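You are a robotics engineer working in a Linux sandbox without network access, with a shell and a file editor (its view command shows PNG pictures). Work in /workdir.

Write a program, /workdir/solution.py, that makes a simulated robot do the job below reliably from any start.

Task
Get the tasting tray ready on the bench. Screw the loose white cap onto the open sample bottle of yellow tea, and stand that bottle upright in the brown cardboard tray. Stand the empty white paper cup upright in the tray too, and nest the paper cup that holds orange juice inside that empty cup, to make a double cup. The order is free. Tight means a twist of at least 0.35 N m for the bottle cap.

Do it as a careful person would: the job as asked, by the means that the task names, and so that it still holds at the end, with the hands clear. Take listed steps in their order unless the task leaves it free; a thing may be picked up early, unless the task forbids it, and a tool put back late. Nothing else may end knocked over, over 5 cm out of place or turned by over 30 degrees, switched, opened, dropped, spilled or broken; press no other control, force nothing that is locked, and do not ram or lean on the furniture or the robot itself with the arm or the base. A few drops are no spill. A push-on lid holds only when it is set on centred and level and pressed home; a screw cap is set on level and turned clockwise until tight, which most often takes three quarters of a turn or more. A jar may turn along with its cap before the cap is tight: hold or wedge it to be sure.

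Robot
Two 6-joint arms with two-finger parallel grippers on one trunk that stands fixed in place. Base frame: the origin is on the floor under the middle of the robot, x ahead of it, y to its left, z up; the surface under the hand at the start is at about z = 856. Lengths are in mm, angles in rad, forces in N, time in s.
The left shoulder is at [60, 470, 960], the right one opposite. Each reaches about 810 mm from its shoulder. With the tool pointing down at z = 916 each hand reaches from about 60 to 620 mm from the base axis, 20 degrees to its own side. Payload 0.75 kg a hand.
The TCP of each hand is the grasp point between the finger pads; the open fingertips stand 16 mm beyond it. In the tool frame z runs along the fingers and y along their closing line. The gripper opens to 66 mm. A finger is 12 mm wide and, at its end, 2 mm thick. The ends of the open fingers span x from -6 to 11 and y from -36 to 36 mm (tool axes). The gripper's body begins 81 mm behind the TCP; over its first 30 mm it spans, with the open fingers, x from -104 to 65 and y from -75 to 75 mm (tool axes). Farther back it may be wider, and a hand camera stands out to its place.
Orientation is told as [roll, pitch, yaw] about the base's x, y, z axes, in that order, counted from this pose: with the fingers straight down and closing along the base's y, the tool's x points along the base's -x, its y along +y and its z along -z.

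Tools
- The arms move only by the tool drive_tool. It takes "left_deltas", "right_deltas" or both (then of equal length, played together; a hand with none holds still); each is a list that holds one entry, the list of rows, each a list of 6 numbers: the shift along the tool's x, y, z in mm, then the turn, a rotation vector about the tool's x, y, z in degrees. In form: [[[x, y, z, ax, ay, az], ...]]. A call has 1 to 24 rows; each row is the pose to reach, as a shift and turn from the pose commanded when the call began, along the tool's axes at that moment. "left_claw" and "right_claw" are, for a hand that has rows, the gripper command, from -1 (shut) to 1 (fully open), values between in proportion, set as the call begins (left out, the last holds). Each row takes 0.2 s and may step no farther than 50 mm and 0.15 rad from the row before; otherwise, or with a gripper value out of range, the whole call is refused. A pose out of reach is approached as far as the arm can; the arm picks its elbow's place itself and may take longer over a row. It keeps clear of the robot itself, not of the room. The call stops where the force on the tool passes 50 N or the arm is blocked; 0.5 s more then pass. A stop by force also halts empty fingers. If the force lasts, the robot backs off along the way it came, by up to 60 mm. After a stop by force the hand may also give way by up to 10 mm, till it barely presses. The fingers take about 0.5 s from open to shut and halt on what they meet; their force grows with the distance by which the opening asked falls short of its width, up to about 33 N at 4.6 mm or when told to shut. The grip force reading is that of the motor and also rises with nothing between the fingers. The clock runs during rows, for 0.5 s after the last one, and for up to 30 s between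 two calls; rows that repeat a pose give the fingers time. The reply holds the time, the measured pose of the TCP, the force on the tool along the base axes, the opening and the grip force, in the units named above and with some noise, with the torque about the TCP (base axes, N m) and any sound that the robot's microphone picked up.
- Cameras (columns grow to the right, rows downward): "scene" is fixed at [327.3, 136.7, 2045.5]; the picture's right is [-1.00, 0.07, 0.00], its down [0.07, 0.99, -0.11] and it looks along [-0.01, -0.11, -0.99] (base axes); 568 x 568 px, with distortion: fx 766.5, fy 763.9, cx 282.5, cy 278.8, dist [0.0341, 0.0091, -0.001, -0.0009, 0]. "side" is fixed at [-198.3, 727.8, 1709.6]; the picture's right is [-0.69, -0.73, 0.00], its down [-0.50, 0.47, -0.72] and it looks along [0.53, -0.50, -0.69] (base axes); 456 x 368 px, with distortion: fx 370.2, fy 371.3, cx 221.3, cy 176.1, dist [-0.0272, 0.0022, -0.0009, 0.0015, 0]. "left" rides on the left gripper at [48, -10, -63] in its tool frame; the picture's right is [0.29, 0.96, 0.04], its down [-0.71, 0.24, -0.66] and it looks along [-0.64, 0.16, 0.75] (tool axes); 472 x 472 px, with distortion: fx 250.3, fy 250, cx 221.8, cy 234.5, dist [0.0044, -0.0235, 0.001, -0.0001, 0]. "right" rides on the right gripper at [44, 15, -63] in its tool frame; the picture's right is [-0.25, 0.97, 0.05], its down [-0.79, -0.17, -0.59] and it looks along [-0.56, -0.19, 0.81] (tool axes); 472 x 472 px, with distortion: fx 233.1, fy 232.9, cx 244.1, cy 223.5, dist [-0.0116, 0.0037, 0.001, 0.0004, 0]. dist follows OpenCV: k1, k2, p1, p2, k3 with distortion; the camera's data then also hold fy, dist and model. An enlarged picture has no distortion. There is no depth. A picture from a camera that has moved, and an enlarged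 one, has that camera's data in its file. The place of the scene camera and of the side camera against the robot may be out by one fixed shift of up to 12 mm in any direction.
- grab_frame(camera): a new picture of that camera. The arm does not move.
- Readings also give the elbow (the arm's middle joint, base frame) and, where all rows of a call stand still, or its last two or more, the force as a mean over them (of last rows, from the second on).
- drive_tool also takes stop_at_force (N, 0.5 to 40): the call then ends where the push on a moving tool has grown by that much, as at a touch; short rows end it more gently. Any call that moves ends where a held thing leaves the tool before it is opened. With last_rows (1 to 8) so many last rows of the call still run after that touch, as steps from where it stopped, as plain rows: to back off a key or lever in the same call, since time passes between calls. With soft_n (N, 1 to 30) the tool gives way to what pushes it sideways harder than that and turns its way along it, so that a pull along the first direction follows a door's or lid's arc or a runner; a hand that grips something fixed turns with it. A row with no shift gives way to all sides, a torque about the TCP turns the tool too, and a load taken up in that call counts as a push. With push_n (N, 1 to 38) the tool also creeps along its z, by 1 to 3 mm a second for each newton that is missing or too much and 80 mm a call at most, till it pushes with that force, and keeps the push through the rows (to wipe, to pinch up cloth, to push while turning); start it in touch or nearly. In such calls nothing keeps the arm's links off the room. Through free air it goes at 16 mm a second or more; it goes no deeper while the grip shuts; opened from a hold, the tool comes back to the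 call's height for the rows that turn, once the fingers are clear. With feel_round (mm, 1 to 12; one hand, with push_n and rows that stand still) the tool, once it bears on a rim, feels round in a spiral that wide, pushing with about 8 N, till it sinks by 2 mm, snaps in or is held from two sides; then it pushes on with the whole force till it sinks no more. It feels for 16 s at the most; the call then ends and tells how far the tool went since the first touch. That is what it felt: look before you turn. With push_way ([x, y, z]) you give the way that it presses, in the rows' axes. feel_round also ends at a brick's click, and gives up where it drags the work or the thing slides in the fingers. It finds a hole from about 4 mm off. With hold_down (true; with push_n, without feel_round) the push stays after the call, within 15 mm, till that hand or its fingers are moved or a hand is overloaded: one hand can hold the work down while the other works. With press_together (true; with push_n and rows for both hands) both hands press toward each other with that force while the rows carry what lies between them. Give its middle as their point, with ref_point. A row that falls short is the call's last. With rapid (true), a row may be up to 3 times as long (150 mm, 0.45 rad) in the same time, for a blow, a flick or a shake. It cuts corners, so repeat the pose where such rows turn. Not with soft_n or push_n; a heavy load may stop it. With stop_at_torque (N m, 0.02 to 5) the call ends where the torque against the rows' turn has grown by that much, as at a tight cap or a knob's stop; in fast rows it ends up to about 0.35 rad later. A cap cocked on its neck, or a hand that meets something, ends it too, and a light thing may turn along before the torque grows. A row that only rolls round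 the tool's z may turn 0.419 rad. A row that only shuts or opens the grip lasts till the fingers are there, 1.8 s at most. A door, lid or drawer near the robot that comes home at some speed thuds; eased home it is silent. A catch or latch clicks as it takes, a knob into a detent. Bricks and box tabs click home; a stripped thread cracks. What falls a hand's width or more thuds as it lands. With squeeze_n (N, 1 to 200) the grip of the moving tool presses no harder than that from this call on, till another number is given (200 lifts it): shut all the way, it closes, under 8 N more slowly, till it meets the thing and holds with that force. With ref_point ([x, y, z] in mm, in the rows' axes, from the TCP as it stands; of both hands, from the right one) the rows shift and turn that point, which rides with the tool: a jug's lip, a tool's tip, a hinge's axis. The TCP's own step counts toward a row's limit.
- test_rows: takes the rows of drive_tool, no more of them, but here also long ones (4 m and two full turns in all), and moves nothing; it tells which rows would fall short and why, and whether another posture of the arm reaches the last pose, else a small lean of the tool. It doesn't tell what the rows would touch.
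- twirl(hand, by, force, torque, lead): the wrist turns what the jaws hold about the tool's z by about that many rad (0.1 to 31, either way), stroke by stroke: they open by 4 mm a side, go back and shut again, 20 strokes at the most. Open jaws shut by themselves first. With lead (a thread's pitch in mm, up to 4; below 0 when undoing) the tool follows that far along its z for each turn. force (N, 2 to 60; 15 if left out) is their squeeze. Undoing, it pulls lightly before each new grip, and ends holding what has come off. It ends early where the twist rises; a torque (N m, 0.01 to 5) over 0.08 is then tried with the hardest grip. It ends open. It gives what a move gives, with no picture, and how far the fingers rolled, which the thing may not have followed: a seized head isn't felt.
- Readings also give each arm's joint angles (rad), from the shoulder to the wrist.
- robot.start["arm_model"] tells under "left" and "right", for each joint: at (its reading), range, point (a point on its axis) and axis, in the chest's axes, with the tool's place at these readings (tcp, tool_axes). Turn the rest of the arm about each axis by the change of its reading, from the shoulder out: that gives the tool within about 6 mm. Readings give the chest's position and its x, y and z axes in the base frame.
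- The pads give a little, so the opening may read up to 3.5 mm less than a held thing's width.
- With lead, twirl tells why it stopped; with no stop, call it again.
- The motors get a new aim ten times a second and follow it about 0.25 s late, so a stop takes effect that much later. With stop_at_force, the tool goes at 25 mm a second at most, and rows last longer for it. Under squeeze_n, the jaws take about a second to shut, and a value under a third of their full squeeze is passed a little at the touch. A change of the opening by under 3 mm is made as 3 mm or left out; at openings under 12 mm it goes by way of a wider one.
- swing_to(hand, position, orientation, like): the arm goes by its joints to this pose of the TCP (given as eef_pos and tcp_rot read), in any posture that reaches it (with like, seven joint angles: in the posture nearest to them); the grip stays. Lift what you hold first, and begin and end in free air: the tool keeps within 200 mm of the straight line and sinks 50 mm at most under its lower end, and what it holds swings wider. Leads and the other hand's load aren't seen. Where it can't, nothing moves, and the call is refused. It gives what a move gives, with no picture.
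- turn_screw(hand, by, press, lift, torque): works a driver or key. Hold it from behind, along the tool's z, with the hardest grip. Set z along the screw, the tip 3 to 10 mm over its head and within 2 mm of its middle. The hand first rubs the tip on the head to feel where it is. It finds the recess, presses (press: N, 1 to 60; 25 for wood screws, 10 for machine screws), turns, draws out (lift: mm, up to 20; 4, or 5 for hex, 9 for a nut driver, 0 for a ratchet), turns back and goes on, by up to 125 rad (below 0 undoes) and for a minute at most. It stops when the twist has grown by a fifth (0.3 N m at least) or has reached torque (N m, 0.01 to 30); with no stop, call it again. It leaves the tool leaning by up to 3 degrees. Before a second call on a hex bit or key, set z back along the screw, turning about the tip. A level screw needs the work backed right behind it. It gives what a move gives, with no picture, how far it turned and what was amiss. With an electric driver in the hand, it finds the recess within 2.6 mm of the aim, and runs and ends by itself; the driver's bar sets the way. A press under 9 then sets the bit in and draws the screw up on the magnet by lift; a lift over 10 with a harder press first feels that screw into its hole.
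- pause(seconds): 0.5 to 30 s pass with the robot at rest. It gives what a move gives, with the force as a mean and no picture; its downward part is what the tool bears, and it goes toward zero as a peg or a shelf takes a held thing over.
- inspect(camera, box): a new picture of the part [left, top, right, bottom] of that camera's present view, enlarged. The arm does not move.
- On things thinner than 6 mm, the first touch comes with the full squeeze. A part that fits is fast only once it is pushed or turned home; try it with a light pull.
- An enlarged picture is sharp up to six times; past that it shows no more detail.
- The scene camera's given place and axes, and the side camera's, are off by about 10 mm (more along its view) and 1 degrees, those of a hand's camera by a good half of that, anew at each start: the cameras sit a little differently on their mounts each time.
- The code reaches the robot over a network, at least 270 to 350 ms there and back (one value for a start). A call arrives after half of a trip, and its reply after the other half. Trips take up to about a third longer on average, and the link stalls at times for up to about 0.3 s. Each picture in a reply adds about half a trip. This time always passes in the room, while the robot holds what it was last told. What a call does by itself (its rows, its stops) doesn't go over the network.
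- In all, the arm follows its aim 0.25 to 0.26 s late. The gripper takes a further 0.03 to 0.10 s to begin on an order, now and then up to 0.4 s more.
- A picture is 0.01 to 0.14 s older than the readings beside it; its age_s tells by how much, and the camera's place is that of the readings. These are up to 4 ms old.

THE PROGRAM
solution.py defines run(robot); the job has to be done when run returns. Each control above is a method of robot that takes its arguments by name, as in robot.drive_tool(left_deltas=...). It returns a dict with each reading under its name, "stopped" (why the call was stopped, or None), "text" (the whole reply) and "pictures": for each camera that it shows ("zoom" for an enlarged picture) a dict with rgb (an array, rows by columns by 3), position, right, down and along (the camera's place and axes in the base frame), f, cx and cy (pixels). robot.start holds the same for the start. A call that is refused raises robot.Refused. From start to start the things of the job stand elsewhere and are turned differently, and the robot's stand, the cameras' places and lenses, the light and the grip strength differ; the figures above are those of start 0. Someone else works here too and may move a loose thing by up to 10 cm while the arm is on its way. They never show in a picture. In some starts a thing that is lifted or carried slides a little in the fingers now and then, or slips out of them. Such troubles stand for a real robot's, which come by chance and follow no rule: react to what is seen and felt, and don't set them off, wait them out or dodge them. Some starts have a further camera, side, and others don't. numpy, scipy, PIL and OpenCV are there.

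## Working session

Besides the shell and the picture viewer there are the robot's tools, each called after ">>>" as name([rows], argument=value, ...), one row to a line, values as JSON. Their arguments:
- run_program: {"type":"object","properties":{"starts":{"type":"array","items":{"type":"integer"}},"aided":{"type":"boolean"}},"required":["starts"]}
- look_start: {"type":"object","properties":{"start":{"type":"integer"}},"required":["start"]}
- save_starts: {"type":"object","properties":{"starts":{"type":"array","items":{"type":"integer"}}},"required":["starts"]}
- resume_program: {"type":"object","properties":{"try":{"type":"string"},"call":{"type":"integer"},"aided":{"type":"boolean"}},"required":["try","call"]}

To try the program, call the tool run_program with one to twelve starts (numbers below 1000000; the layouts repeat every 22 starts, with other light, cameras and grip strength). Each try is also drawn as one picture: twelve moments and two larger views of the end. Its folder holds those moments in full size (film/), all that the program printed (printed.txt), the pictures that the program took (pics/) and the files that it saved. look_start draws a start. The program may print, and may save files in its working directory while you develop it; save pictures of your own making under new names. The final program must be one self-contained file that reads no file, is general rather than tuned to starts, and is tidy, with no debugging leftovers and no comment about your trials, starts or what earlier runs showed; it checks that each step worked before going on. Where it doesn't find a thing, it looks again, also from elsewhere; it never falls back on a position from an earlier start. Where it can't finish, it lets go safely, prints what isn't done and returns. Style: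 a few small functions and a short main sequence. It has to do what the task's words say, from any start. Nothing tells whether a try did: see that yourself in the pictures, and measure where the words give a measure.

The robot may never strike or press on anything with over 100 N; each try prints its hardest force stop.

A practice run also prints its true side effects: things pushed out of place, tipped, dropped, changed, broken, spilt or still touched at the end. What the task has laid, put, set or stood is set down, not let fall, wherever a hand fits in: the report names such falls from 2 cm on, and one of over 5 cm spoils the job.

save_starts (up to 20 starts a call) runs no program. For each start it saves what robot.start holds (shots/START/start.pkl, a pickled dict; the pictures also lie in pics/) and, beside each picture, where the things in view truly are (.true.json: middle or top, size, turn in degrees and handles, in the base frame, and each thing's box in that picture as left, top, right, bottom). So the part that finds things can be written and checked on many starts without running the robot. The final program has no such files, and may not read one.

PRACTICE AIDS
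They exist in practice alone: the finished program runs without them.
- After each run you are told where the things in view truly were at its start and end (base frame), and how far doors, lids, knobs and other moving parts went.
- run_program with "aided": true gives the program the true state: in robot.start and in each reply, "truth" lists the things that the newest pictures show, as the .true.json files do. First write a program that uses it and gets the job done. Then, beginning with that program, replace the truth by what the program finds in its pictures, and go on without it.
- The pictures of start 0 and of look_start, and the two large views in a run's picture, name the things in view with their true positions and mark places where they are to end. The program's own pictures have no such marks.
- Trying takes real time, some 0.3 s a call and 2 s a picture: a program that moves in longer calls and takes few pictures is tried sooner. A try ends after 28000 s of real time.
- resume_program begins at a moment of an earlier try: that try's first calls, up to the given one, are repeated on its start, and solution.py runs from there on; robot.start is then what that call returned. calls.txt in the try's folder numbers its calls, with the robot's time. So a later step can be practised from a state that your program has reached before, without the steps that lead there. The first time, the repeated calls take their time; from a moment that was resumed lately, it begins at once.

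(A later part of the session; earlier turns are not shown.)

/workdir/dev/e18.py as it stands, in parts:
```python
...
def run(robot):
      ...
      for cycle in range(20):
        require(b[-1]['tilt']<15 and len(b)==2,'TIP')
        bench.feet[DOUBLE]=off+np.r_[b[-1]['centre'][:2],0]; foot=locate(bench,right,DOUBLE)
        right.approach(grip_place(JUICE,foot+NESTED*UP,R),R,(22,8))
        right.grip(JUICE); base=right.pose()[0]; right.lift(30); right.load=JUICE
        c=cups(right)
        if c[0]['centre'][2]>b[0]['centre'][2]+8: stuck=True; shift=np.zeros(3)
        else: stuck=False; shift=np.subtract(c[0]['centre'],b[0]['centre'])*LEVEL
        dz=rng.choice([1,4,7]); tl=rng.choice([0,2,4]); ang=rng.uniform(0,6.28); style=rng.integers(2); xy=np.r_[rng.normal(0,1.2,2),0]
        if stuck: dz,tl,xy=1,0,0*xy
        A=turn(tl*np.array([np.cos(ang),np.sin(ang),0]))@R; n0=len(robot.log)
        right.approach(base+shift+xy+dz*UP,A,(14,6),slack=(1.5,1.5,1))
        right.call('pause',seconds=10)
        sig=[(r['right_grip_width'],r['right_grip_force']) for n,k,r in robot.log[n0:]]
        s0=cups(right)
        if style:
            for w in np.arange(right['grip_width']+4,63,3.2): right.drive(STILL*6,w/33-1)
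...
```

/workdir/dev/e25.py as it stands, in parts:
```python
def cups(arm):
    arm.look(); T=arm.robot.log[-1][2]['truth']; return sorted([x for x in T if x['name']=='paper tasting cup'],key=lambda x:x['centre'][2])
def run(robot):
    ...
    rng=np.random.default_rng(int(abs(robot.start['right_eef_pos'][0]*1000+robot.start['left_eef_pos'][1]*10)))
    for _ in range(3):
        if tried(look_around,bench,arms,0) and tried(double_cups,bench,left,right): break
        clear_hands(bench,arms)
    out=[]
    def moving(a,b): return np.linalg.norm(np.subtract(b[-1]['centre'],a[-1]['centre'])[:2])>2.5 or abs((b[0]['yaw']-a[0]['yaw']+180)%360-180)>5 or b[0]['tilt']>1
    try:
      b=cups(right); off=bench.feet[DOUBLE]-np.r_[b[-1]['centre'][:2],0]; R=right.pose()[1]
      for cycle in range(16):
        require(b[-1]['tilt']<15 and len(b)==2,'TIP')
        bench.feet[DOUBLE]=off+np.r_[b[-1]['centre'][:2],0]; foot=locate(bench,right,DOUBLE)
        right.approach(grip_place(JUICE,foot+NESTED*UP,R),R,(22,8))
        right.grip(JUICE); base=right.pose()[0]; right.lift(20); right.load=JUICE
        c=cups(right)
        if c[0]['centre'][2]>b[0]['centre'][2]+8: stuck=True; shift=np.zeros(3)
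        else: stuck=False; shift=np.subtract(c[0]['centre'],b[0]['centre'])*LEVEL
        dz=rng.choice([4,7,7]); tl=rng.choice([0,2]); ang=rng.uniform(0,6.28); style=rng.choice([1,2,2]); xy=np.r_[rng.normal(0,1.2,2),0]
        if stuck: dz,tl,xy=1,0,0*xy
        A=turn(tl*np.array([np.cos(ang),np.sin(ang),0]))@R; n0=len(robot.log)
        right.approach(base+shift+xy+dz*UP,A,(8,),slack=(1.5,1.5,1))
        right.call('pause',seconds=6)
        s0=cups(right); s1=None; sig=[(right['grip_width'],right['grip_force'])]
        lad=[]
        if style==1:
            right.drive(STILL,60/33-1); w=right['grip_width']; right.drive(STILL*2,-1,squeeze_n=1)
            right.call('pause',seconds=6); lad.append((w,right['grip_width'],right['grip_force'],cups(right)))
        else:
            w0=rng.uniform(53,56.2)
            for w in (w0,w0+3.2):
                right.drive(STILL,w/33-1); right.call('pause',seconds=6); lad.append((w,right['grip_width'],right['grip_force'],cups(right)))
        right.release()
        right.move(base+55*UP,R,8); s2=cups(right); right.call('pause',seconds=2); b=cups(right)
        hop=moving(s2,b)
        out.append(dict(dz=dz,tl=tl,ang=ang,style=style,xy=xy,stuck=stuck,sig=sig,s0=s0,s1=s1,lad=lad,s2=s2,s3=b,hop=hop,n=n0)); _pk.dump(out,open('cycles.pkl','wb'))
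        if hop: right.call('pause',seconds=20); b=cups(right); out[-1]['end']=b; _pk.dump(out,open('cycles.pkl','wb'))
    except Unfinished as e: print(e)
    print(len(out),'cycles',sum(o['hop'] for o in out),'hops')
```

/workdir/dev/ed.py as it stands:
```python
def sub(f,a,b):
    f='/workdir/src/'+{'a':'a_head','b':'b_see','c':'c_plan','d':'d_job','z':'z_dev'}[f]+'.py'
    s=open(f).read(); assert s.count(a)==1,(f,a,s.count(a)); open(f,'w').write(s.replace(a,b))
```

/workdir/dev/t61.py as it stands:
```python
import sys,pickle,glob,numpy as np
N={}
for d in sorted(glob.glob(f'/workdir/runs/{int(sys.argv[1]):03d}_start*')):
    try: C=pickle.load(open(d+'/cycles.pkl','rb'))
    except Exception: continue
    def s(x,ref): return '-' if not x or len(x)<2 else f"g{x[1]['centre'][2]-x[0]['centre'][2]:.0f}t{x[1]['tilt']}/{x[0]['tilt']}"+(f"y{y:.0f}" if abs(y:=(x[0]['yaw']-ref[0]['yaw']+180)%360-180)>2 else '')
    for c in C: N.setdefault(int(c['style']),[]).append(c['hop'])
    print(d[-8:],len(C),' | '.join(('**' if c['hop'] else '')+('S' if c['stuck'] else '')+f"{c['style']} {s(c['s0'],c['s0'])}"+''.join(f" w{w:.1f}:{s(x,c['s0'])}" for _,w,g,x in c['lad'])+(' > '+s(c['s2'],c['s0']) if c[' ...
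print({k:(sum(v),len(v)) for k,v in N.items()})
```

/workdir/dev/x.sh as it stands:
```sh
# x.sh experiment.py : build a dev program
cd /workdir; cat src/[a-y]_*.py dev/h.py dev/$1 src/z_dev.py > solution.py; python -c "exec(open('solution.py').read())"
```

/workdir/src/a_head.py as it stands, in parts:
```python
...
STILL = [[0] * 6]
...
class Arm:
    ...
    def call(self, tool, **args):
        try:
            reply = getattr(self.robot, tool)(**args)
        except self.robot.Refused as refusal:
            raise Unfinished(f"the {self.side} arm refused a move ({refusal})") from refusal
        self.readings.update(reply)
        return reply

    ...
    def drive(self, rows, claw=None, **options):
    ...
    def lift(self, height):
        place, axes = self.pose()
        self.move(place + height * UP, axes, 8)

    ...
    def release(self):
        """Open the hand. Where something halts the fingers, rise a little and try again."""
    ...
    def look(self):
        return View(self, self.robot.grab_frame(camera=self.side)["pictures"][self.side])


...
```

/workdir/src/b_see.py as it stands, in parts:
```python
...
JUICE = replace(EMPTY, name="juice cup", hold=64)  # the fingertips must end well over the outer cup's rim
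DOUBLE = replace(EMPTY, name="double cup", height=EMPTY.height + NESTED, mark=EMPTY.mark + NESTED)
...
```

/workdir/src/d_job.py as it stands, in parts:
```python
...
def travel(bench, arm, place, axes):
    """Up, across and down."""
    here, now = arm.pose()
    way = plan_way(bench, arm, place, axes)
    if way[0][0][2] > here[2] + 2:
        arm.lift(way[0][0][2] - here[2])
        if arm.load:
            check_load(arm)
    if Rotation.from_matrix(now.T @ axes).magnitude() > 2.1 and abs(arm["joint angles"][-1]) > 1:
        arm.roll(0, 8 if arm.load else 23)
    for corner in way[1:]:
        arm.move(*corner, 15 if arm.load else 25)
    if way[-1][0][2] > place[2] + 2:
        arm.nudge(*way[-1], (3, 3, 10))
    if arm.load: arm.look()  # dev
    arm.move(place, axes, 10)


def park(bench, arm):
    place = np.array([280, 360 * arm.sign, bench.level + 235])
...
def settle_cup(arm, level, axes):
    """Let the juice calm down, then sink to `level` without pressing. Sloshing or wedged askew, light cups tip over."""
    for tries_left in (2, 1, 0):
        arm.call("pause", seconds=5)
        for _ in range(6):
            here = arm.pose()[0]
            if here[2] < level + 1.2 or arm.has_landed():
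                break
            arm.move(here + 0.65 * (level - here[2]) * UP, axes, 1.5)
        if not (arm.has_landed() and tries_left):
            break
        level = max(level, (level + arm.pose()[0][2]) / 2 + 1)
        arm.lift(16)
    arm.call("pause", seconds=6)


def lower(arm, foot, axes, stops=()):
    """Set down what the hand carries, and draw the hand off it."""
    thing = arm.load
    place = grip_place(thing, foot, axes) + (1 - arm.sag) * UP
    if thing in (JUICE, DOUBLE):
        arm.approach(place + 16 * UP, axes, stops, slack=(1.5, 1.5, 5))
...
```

>>> run_program(starts=[38,41,87,130,141,127], aided=true)

```text
start 38: the program ran to its end; ended at 949 s after 480 calls; force stops 0; side effects: cup tipped; cup tipped; spilled 10 ml or g; something was spilt; picture: runs/060_start38/film.png
truly, at the start (base frame, mm): tea sample bottle middle [481.0, 246.0, 940.0], turned 25.0 degrees; delivery tray top [524.0, 44.0, 871.0], turned 3.0 degrees; paper tasting cup middle [431.0, -138.0, 900.0], turned 176.0 degrees; paper tasting cup middle [404.0, -234.0, 900.0], turned -23.0 degrees; bottle cap middle [391.0, 232.0, 875.0], turned -34.0 degrees; cardboard delivery tray middle [524.0, 44.0, 895.0], turned 3.0 degrees; stationery drawer middle [435.0, 144.0, 740.0], slid to 0.0 (shut 0.0, open 330.0); spares drawer middle [481.0, -247.0, 740.0], slid to 0.0 (shut 0.0, open 330.0)
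truly, at the end (base frame, mm): tea sample bottle middle [481.0, 246.0, 940.0], turned 25.0 degrees; delivery tray top [521.0, 47.0, 871.0], turned 2.0 degrees; paper tasting cup middle [502.0, 69.0, 895.0], turned -98.0 degrees; paper tasting cup middle [475.0, 77.0, 898.0], turned 75.0 degrees; cardboard delivery tray middle [521.0, 47.0, 895.0], turned 2.0 degrees; bottle cap middle [391.0, 232.0, 875.0], turned -34.0 degrees; delivery card middle [660.0, -136.0, 867.0], turned -88.0 degrees; stationery drawer middle [435.0, 144.0, 740.0], slid to 0.0 (shut 0.0, open 330.0); kitchen scale tare button middle [808.0, -36.0, 886.0], slid to -0.0 (shut 0.0, open 2.0); spares drawer middle [481.0, -247.0, 740.0], slid to 0.0 (shut 0.0, open 330.0); sponge middle [669.0, -350.0, 883.0]; tag drawer middle [390.0, 535.0, 740.0], slid to 0.0 (shut 0.0, open 330.0)
truly, parts that move: stationery drawer slides from 0 (shut) to 330 (open) mm: 0 at the start, 0 to 0 on the way, 0 at the end; spares drawer slides from 0 (shut) to 330 (open) mm: 0 at the start, 0 to 0 on the way, 0 at the end; tag drawer slides from 0 (shut) to 330 (open) mm: 0 at the start, 0 to 0 on the way, 0 at the end; kitchen scale tare button slides from 0 (shut) to 2 (open) mm: -0 at the start, -0 to -0 on the way, -0 at the end; power button slides from 0 (shut) to 3 (open) mm: -0 at the start, -0 to -0 on the way, -0 at the end
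16 cycles 1 hops

start 41: the program ran to its end; ended at 960 s after 494 calls; force stops 0; side effects: none; picture: runs/060_start41/film.png
truly, at the start (base frame, mm): tea sample bottle middle [498.0, 171.0, 942.0], turned -78.0 degrees; delivery tray top [448.0, -122.0, 873.0], turned -13.0 degrees; paper tasting cup middle [416.0, -241.0, 902.0], turned -99.0 degrees; paper tasting cup middle [327.0, -366.0, 902.0], turned 50.0 degrees; cardboard delivery tray middle [448.0, -122.0, 898.0], turned -13.0 degrees; bottle cap middle [414.0, 34.0, 877.0], turned -82.0 degrees; bottle cap middle [720.0, 589.0, 1066.0], turned -81.0 degrees; bottle cap middle [690.0, 492.0, 1061.0], turned -106.0 degrees; peach tea bottle middle [720.0, 589.0, 970.0], turned -81.0 degrees; orange juice bottle middle [690.0, 492.0, 967.0], turned -106.0 degrees; delivery card middle [605.0, -301.0, 869.0], turned -77.0 degrees; stationery drawer middle [411.0, 8.0, 742.0], slid to 0.0 (shut 0.0, open 330.0); spares drawer middle [371.0, -383.0, 742.0], slid to 0.0 (shut 0.0, open 330.0); bottle cap middle [719.0, 388.0, 1066.0], turned -96.0 degrees
truly, at the end (base frame, mm): tea sample bottle middle [498.0, 171.0, 942.0], turned -78.0 degrees; delivery tray top [449.0, -128.0, 873.0], turned -13.0 degrees; paper tasting cup middle [443.0, -173.0, 906.0], turned -116.0 degrees; paper tasting cup middle [443.0, -173.0, 930.0], turned 62.0 degrees; cardboard delivery tray middle [449.0, -128.0, 898.0], turned -13.0 degrees; bottle cap middle [414.0, 34.0, 877.0], turned -82.0 degrees; delivery card middle [605.0, -301.0, 869.0], turned -77.0 degrees; kitchen scale tare button middle [733.0, -223.0, 887.0], slid to -0.0 (shut 0.0, open 2.0); stationery drawer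 middle [411.0, 8.0, 742.0], slid to 0.0 (shut 0.0, open 330.0); spares drawer middle [371.0, -383.0, 742.0], slid to 0.0 (shut 0.0, open 330.0); sponge middle [564.0, -518.0, 885.0]; kitchen scale middle [835.0, -228.0, 877.0], turned -125.0 degrees; tag drawer middle [451.0, 399.0, 742.0], slid to 0.0 (shut 0.0, open 330.0)
truly, parts that move: stationery drawer slides from 0 (shut) to 330 (open) mm: 0 at the start, 0 to 0 on the way, 0 at the end; spares drawer slides from 0 (shut) to 330 (open) mm: 0 at the start, 0 to 0 on the way, 0 at the end; tag drawer slides from 0 (shut) to 330 (open) mm: 0 at the start, 0 to 0 on the way, 0 at the end; kitchen scale tare button slides from 0 (shut) to 2 (open) mm: -0 at the start, -0 to -0 on the way, -0 at the end; power button slides from 0 (shut) to 3 (open) mm: -0 at the start, -0 to -0 on the way, -0 at the end; print button slides from 0 (shut) to 3 (open) mm: -0 at the start, -0 to -0 on the way, -0 at the end
16 cycles 0 hops

start 87: the program ran to its end; ended at 920 s after 496 calls; force stops 0; side effects: none; picture: runs/060_start87/film.png
truly, at the start (base frame, mm): tea sample bottle middle [535.0, 302.0, 930.0], turned 136.0 degrees; delivery tray top [455.0, 90.0, 861.0], turned -1.0 degrees; paper tasting cup middle [379.0, -209.0, 890.0], turned 162.0 degrees; paper tasting cup middle [469.0, -111.0, 890.0], turned -98.0 degrees; bottle cap middle [587.0, 699.0, 1049.0], turned -98.0 degrees; bottle cap middle [603.0, 800.0, 1054.0], turned -73.0 degrees; cardboard delivery tray middle [455.0, 90.0, 884.0], turned -1.0 degrees; orange juice bottle middle [587.0, 699.0, 956.0], turned -98.0 degrees; peach tea bottle middle [603.0, 800.0, 958.0], turned -73.0 degrees; bottle cap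 middle [631.0, 601.0, 1054.0], turned -88.0 degrees; oolong tea bottle middle [631.0, 601.0, 958.0], turned -88.0 degrees; delivery card middle [614.0, -73.0, 857.0], turned -78.0 degrees; tag drawer middle [364.0, 573.0, 731.0], slid to 0.0 (shut 0.0, open 330.0); spares drawer middle [398.0, -213.0, 731.0], slid to 0.0 (shut 0.0, open 330.0); bottle cap middle [338.0, 297.0, 865.0], turned -48.0 degrees; kitchen scale tare button middle [652.0, 30.0, 876.0], slid to -0.0 (shut 0.0, open 2.0)
truly, at the end (base frame, mm): tea sample bottle middle [535.0, 302.0, 930.0], turned 136.0 degrees; delivery tray top [452.0, 88.0, 861.0], turned -1.0 degrees; paper tasting cup middle [405.0, 76.0, 894.0], turned 111.0 degrees; paper tasting cup middle [405.0, 76.0, 918.0], turned -121.0 degrees; cardboard delivery tray middle [452.0, 88.0, 884.0], turned -1.0 degrees; bottle cap middle [338.0, 297.0, 865.0], turned -48.0 degrees; kitchen scale tare button middle [652.0, 30.0, 876.0], slid to -0.0 (shut 0.0, open 2.0); stationery drawer middle [381.0, 180.0, 731.0], slid to 0.0 (shut 0.0, open 330.0); delivery card middle [614.0, -73.0, 857.0], turned -78.0 degrees; kitchen scale middle [752.0, 7.0, 866.0], turned -136.0 degrees; spares drawer middle [398.0, -213.0, 731.0], slid to 0.0 (shut 0.0, open 330.0); bottle cap middle [829.0, 160.0, 998.0], turned -72.0 degrees; empty tea bottle middle [829.0, 160.0, 930.0], turned -72.0 degrees; bottle cap middle [631.0, 601.0, 1054.0], turned -88.0 degrees
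truly, parts that move: tag drawer slides from 0 (shut) to 330 (open) mm: 0 at the start, 0 to 0 on the way, 0 at the end; spares drawer slides from 0 (shut) to 330 (open) mm: 0 at the start, 0 to 0 on the way, 0 at the end; kitchen scale tare button slides from 0 (shut) to 2 (open) mm: -0 at the start, -0 to -0 on the way, -0 at the end; stationery drawer slides from 0 (shut) to 330 (open) mm: 0 at the start, 0 to 0 on the way, 0 at the end; print button slides from 0 (shut) to 3 (open) mm: -0 at the start, -0 to -0 on the way, -0 at the end; power button slides from 0 (shut) to 3 (open) mm: -0 at the start, -0 to -0 on the way, -0 at the end; sticker roll lid turns from 0 (shut) to 105 (open) degrees: -0 at the start, -0 to -0 on the way, -0 at the end
16 cycles 0 hops

start 130: the program ran to its end; ended at 1063 s after 555 calls; force stops 0; side effects: none; picture: runs/060_start130/film.png
truly, at the start (base frame, mm): tea sample bottle middle [436.0, 256.0, 929.0], turned 17.0 degrees; delivery tray top [457.0, -11.0, 859.0], turned 8.0 degrees; paper tasting cup middle [370.0, -219.0, 889.0], turned 131.0 degrees; paper tasting cup middle [455.0, -163.0, 889.0], turned -12.0 degrees; bottle cap middle [302.0, 186.0, 864.0], turned -43.0 degrees; cardboard delivery tray middle [457.0, -11.0, 883.0], turned 8.0 degrees; stationery drawer middle [377.0, 92.0, 729.0], slid to 0.0 (shut 0.0, open 330.0); delivery card middle [578.0, -165.0, 856.0], turned -48.0 degrees
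truly, at the end (base frame, mm): tea sample bottle middle [436.0, 256.0, 929.0], turned 17.0 degrees; delivery tray top [449.0, -13.0, 859.0], turned 7.0 degrees; paper tasting cup middle [382.0, -61.0, 893.0], turned 138.0 degrees; paper tasting cup middle [382.0, -61.0, 917.0], turned -11.0 degrees; cardboard delivery tray middle [449.0, -13.0, 883.0], turned 7.0 degrees; delivery card middle [578.0, -165.0, 856.0], turned -48.0 degrees; bottle cap middle [302.0, 186.0, 864.0], turned -43.0 degrees; stationery drawer middle [377.0, 92.0, 729.0], slid to 0.0 (shut 0.0, open 330.0); kitchen scale tare button middle [688.0, -144.0, 874.0], slid to -0.0 (shut 0.0, open 2.0); spares drawer middle [414.0, -300.0, 729.0], slid to 0.0 (shut 0.0, open 330.0); bottle cap middle [606.0, 525.0, 1053.0], turned -85.0 degrees; bottle cap middle [556.0, 621.0, 1048.0], turned -95.0 degrees; tag drawer middle [340.0, 483.0, 729.0], slid to 0.0 (shut 0.0, open 330.0); oolong tea bottle middle [606.0, 525.0, 957.0], turned -85.0 degrees; kitchen scale middle [777.0, -95.0, 864.0], turned -94.0 degrees; orange juice bottle middle [556.0, 621.0, 954.0], turned -95.0 degrees
truly, parts that move: stationery drawer slides from 0 (shut) to 330 (open) mm: 0 at the start, 0 to 0 on the way, 0 at the end; spares drawer slides from 0 (shut) to 330 (open) mm: 0 at the start, 0 to 0 on the way, 0 at the end; tag drawer slides from 0 (shut) to 330 (open) mm: 0 at the start, 0 to 0 on the way, 0 at the end; kitchen scale tare button slides from 0 (shut) to 2 (open) mm: -0 at the start, -0 to -0 on the way, -0 at the end; power button slides from 0 (shut) to 3 (open) mm: -0 at the start, -0 to -0 on the way, -0 at the end; print button slides from 0 (shut) to 3 (open) mm: -0 at the start, -0 to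 -0 on the way, -0 at the end
setback: the empty cup is not where it was expected
16 cycles 0 hops

start 141: the program ran to its end; ended at 171 s after 95 calls; force stops 0; side effects: cup tipped; cup tipped; spilled 13 ml or g; something was spilt; picture: runs/060_start141/film.png
truly, at the start (base frame, mm): tea sample bottle middle [421.0, 242.0, 923.0], turned 73.0 degrees; delivery tray top [488.0, -48.0, 854.0], turned 5.0 degrees; paper tasting cup middle [465.0, -242.0, 883.0], turned 71.0 degrees; paper tasting cup middle [365.0, -272.0, 883.0], turned 148.0 degrees; bottle cap middle [347.0, 79.0, 858.0], turned -148.0 degrees; cardboard delivery tray middle [488.0, -48.0, 878.0], turned 5.0 degrees; delivery card middle [590.0, -222.0, 850.0], turned -85.0 degrees; stationery drawer middle [410.0, 62.0, 724.0], slid to 0.0 (shut 0.0, open 330.0); spares drawer middle [403.0, -331.0, 724.0], slid to 0.0 (shut 0.0, open 330.0)
truly, at the end (base frame, mm): tea sample bottle middle [421.0, 242.0, 923.0], turned 73.0 degrees; delivery tray top [489.0, -52.0, 854.0], turned 4.0 degrees; paper tasting cup middle [543.0, -64.0, 878.0], turned 132.0 degrees; paper tasting cup middle [525.0, -80.0, 881.0], turned 161.0 degrees; cardboard delivery tray middle [489.0, -52.0, 878.0], turned 4.0 degrees; delivery card middle [590.0, -222.0, 850.0], turned -85.0 degrees; kitchen scale tare button middle [697.0, -204.0, 869.0], slid to -0.0 (shut 0.0, open 2.0); bottle cap middle [347.0, 79.0, 858.0], turned -148.0 degrees; kitchen scale middle [774.0, -136.0, 859.0], turned -81.0 degrees; stationery drawer middle [410.0, 62.0, 724.0], slid to 0.0 (shut 0.0, open 330.0); spares drawer middle [403.0, -331.0, 724.0], slid to 0.0 (shut 0.0, open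 330.0); empty tea bottle middle [903.0, 22.0, 923.0], turned -153.0 degrees; bottle cap middle [903.0, 22.0, 992.0], turned -153.0 degrees; sponge middle [585.0, -505.0, 866.0]; tag drawer middle [417.0, 455.0, 724.0], slid to 0.0 (shut 0.0, open 330.0)
truly, parts that move: stationery drawer slides from 0 (shut) to 330 (open) mm: 0 at the start, 0 to 0 on the way, 0 at the end; spares drawer slides from 0 (shut) to 330 (open) mm: 0 at the start, 0 to 0 on the way, 0 at the end; tag drawer slides from 0 (shut) to 330 (open) mm: 0 at the start, 0 to 0 on the way, 0 at the end; kitchen scale tare button slides from 0 (shut) to 2 (open) mm: -0 at the start, -0 to -0 on the way, -0 at the end; power button slides from 0 (shut) to 3 (open) mm: -0 at the start, -0 to -0 on the way, -0 at the end; print button slides from 0 (shut) to 3 (open) mm: -0 at the start, -0 to -0 on the way, -0 at the end; sticker roll lid turns from 0 (shut) to 105 (open) degrees: -0 at the start, -0 to -0 on the way, -0 at the end
the juice cup is not in the right hand
0 cycles 0 hops

start 127: the program ran to its end; ended at 157 s after 94 calls; force stops 0; side effects: cup tipped; cup tipped; spilled 5 ml or g; something was spilt; picture: runs/060_start127/film.png
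truly, at the start (base frame, mm): tea sample bottle middle [433.0, 310.0, 941.0], turned -131.0 degrees; delivery tray top [461.0, 19.0, 872.0], turned -13.0 degrees; paper tasting cup middle [373.0, -110.0, 901.0], turned -35.0 degrees; paper tasting cup middle [421.0, -179.0, 901.0], turned -118.0 degrees; bottle cap middle [334.0, 266.0, 876.0], turned -48.0 degrees; cardboard delivery tray middle [461.0, 19.0, 897.0], turned -13.0 degrees; stationery drawer middle [407.0, 158.0, 741.0], slid to 0.0 (shut 0.0, open 330.0); delivery card middle [571.0, -163.0, 868.0], turned -78.0 degrees; spares drawer middle [391.0, -235.0, 741.0], slid to 0.0 (shut 0.0, open 330.0)
truly, at the end (base frame, mm): tea sample bottle middle [433.0, 310.0, 941.0], turned -131.0 degrees; delivery tray top [462.0, 17.0, 872.0], turned -13.0 degrees; paper tasting cup middle [487.0, -19.0, 896.0], turned 82.0 degrees; paper tasting cup middle [511.0, -24.0, 899.0], turned -80.0 degrees; cardboard delivery tray middle [462.0, 17.0, 897.0], turned -13.0 degrees; delivery card middle [571.0, -163.0, 868.0], turned -78.0 degrees; bottle cap middle [334.0, 266.0, 876.0], turned -48.0 degrees; kitchen scale tare button middle [734.0, -75.0, 887.0], slid to -0.0 (shut 0.0, open 2.0); stationery drawer middle [407.0, 158.0, 741.0], slid to 0.0 (shut 0.0, open 330.0); spares drawer middle [391.0, -235.0, 741.0], slid to 0.0 (shut 0.0, open 330.0); kitchen scale middle [832.0, -47.0, 877.0], turned -107.0 degrees; sponge middle [530.0, -404.0, 884.0]; bottle cap middle [876.0, 184.0, 1009.0], turned -89.0 degrees; green tea bottle middle [876.0, 184.0, 941.0], turned -89.0 degrees
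truly, parts that move: stationery drawer slides from 0 (shut) to 330 (open) mm: 0 at the start, 0 to 0 on the way, 0 at the end; spares drawer slides from 0 (shut) to 330 (open) mm: 0 at the start, 0 to 0 on the way, 0 at the end; tag drawer slides from 0 (shut) to 330 (open) mm: 0 at the start, 0 to 0 on the way, 0 at the end; print button slides from 0 (shut) to 3 (open) mm: -0 at the start, -0 to -0 on the way, -0 at the end; kitchen scale tare button slides from 0 (shut) to 2 (open) mm: -0 at the start, -0 to -0 on the way, -0 at the end; sticker roll lid turns from 0 (shut) to 105 (open) degrees: -0 at the start, -0 to -0 on the way, -0 at the end; power button slides from 0 (shut) to 3 (open) mm: -0 at the start, -0 to -0 on the way, -0 at the end
TIP
0 cycles 0 hops
```

```bash
cd /workdir; python dev/t61.py 60 4
```

```text
start130 16 1 g30t1/0 w56.8:g23t0/0 | 2 g30t1/0 w55.6:g23t0/0 w59.6:g24t0/0 | 1 g31t1/0 w55.0:g23t1/0 | 2 g27t1/0 w55.0:g23t0/0 w58.9:g24t0/0
_start38 16 1 g26t4/2 w56.3:g24t1/1 | 2 g30t2/0 w55.9:g24t1/0 w58.8:g24t0/0 | 2 g28t3/2 w56.1:g23t0/0 w59.0:g24t0/0 | 1 g27t2/1 w51.2:g24t1/0y17 | **2 g26t3/0 w55.2:g24t2/1y10 w58.2:g24t2/1y10 > g22t29/28y96
_start41 16 2 g30t1/0 w55.6:g22t0/0 w58.6:g24t0/0 | 2 g27t3/1 w53.3:g22t0/0 w56.3:g24t0/0 | 2 g29t3/0 w55.4:g22t1/0 w58.2:g24t0/0 | 1 g29t1/0 w54.3:g24t1/0
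_start87 16 1 g28t1/1 w53.8:g26t1/1 | 2 g28t2/1 w55.6:g24t1/1 w58.8:g25t1/1 | S1 g23t2/2 w51.7:g24t1/0 | 2 g29t2/0 w56.4:g24t2/1 w59.4:g24t1/0
{1: (0, 18), 2: (np.int64(1), 46)}
```

```bash
cd /workdir
cd dev; python - <<'E'
from ed import sub
sub('d','''        arm.lift(16)
    arm.call("pause", seconds=6)
''','''        arm.lift(16)


def ease_open(arm):
    """Open in small steps, and let the juice calm down each time. Its sloshing rocks light cups till they tip over."""
    for width in np.arange(arm["grip_width"] + 3.3, 66, 3.3):
        arm.call("pause", seconds=8)
        arm.drive(STILL, width / 33 - 1)
''')
sub('d','''    """Let the juice calm down, then sink to `level` without pressing. Sloshing or wedged askew, light cups tip over."""''','''    """Sink to `level` without pressing, which would wedge the cups askew."""''')
sub('d','''    arm.look()  # dev
    arm.release()
''','''    arm.look()  # dev
    if thing in (JUICE, DOUBLE):
        ease_open(arm)
    arm.release()
''')
s=open('e25.py').read()
a=s.index("        lad=[]"); b=s.index("        right.release()\n")
s=s[:a]+'''        ease_open(right); lad=[(66,right['grip_width'],0,cups(right))]
'''+s[b:]
s=s.replace("        right.call('pause',seconds=6)\n","").replace("dz=rng.choice([4,7,7])","dz=rng.choice([1,4,7])").replace("style=rng.choice([1,2,2])","style=dz").replace('range(16)','range(14)')
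open('e25.py','w').write(s)
E
sh x.sh e25.py
```

```text
(no output)
```

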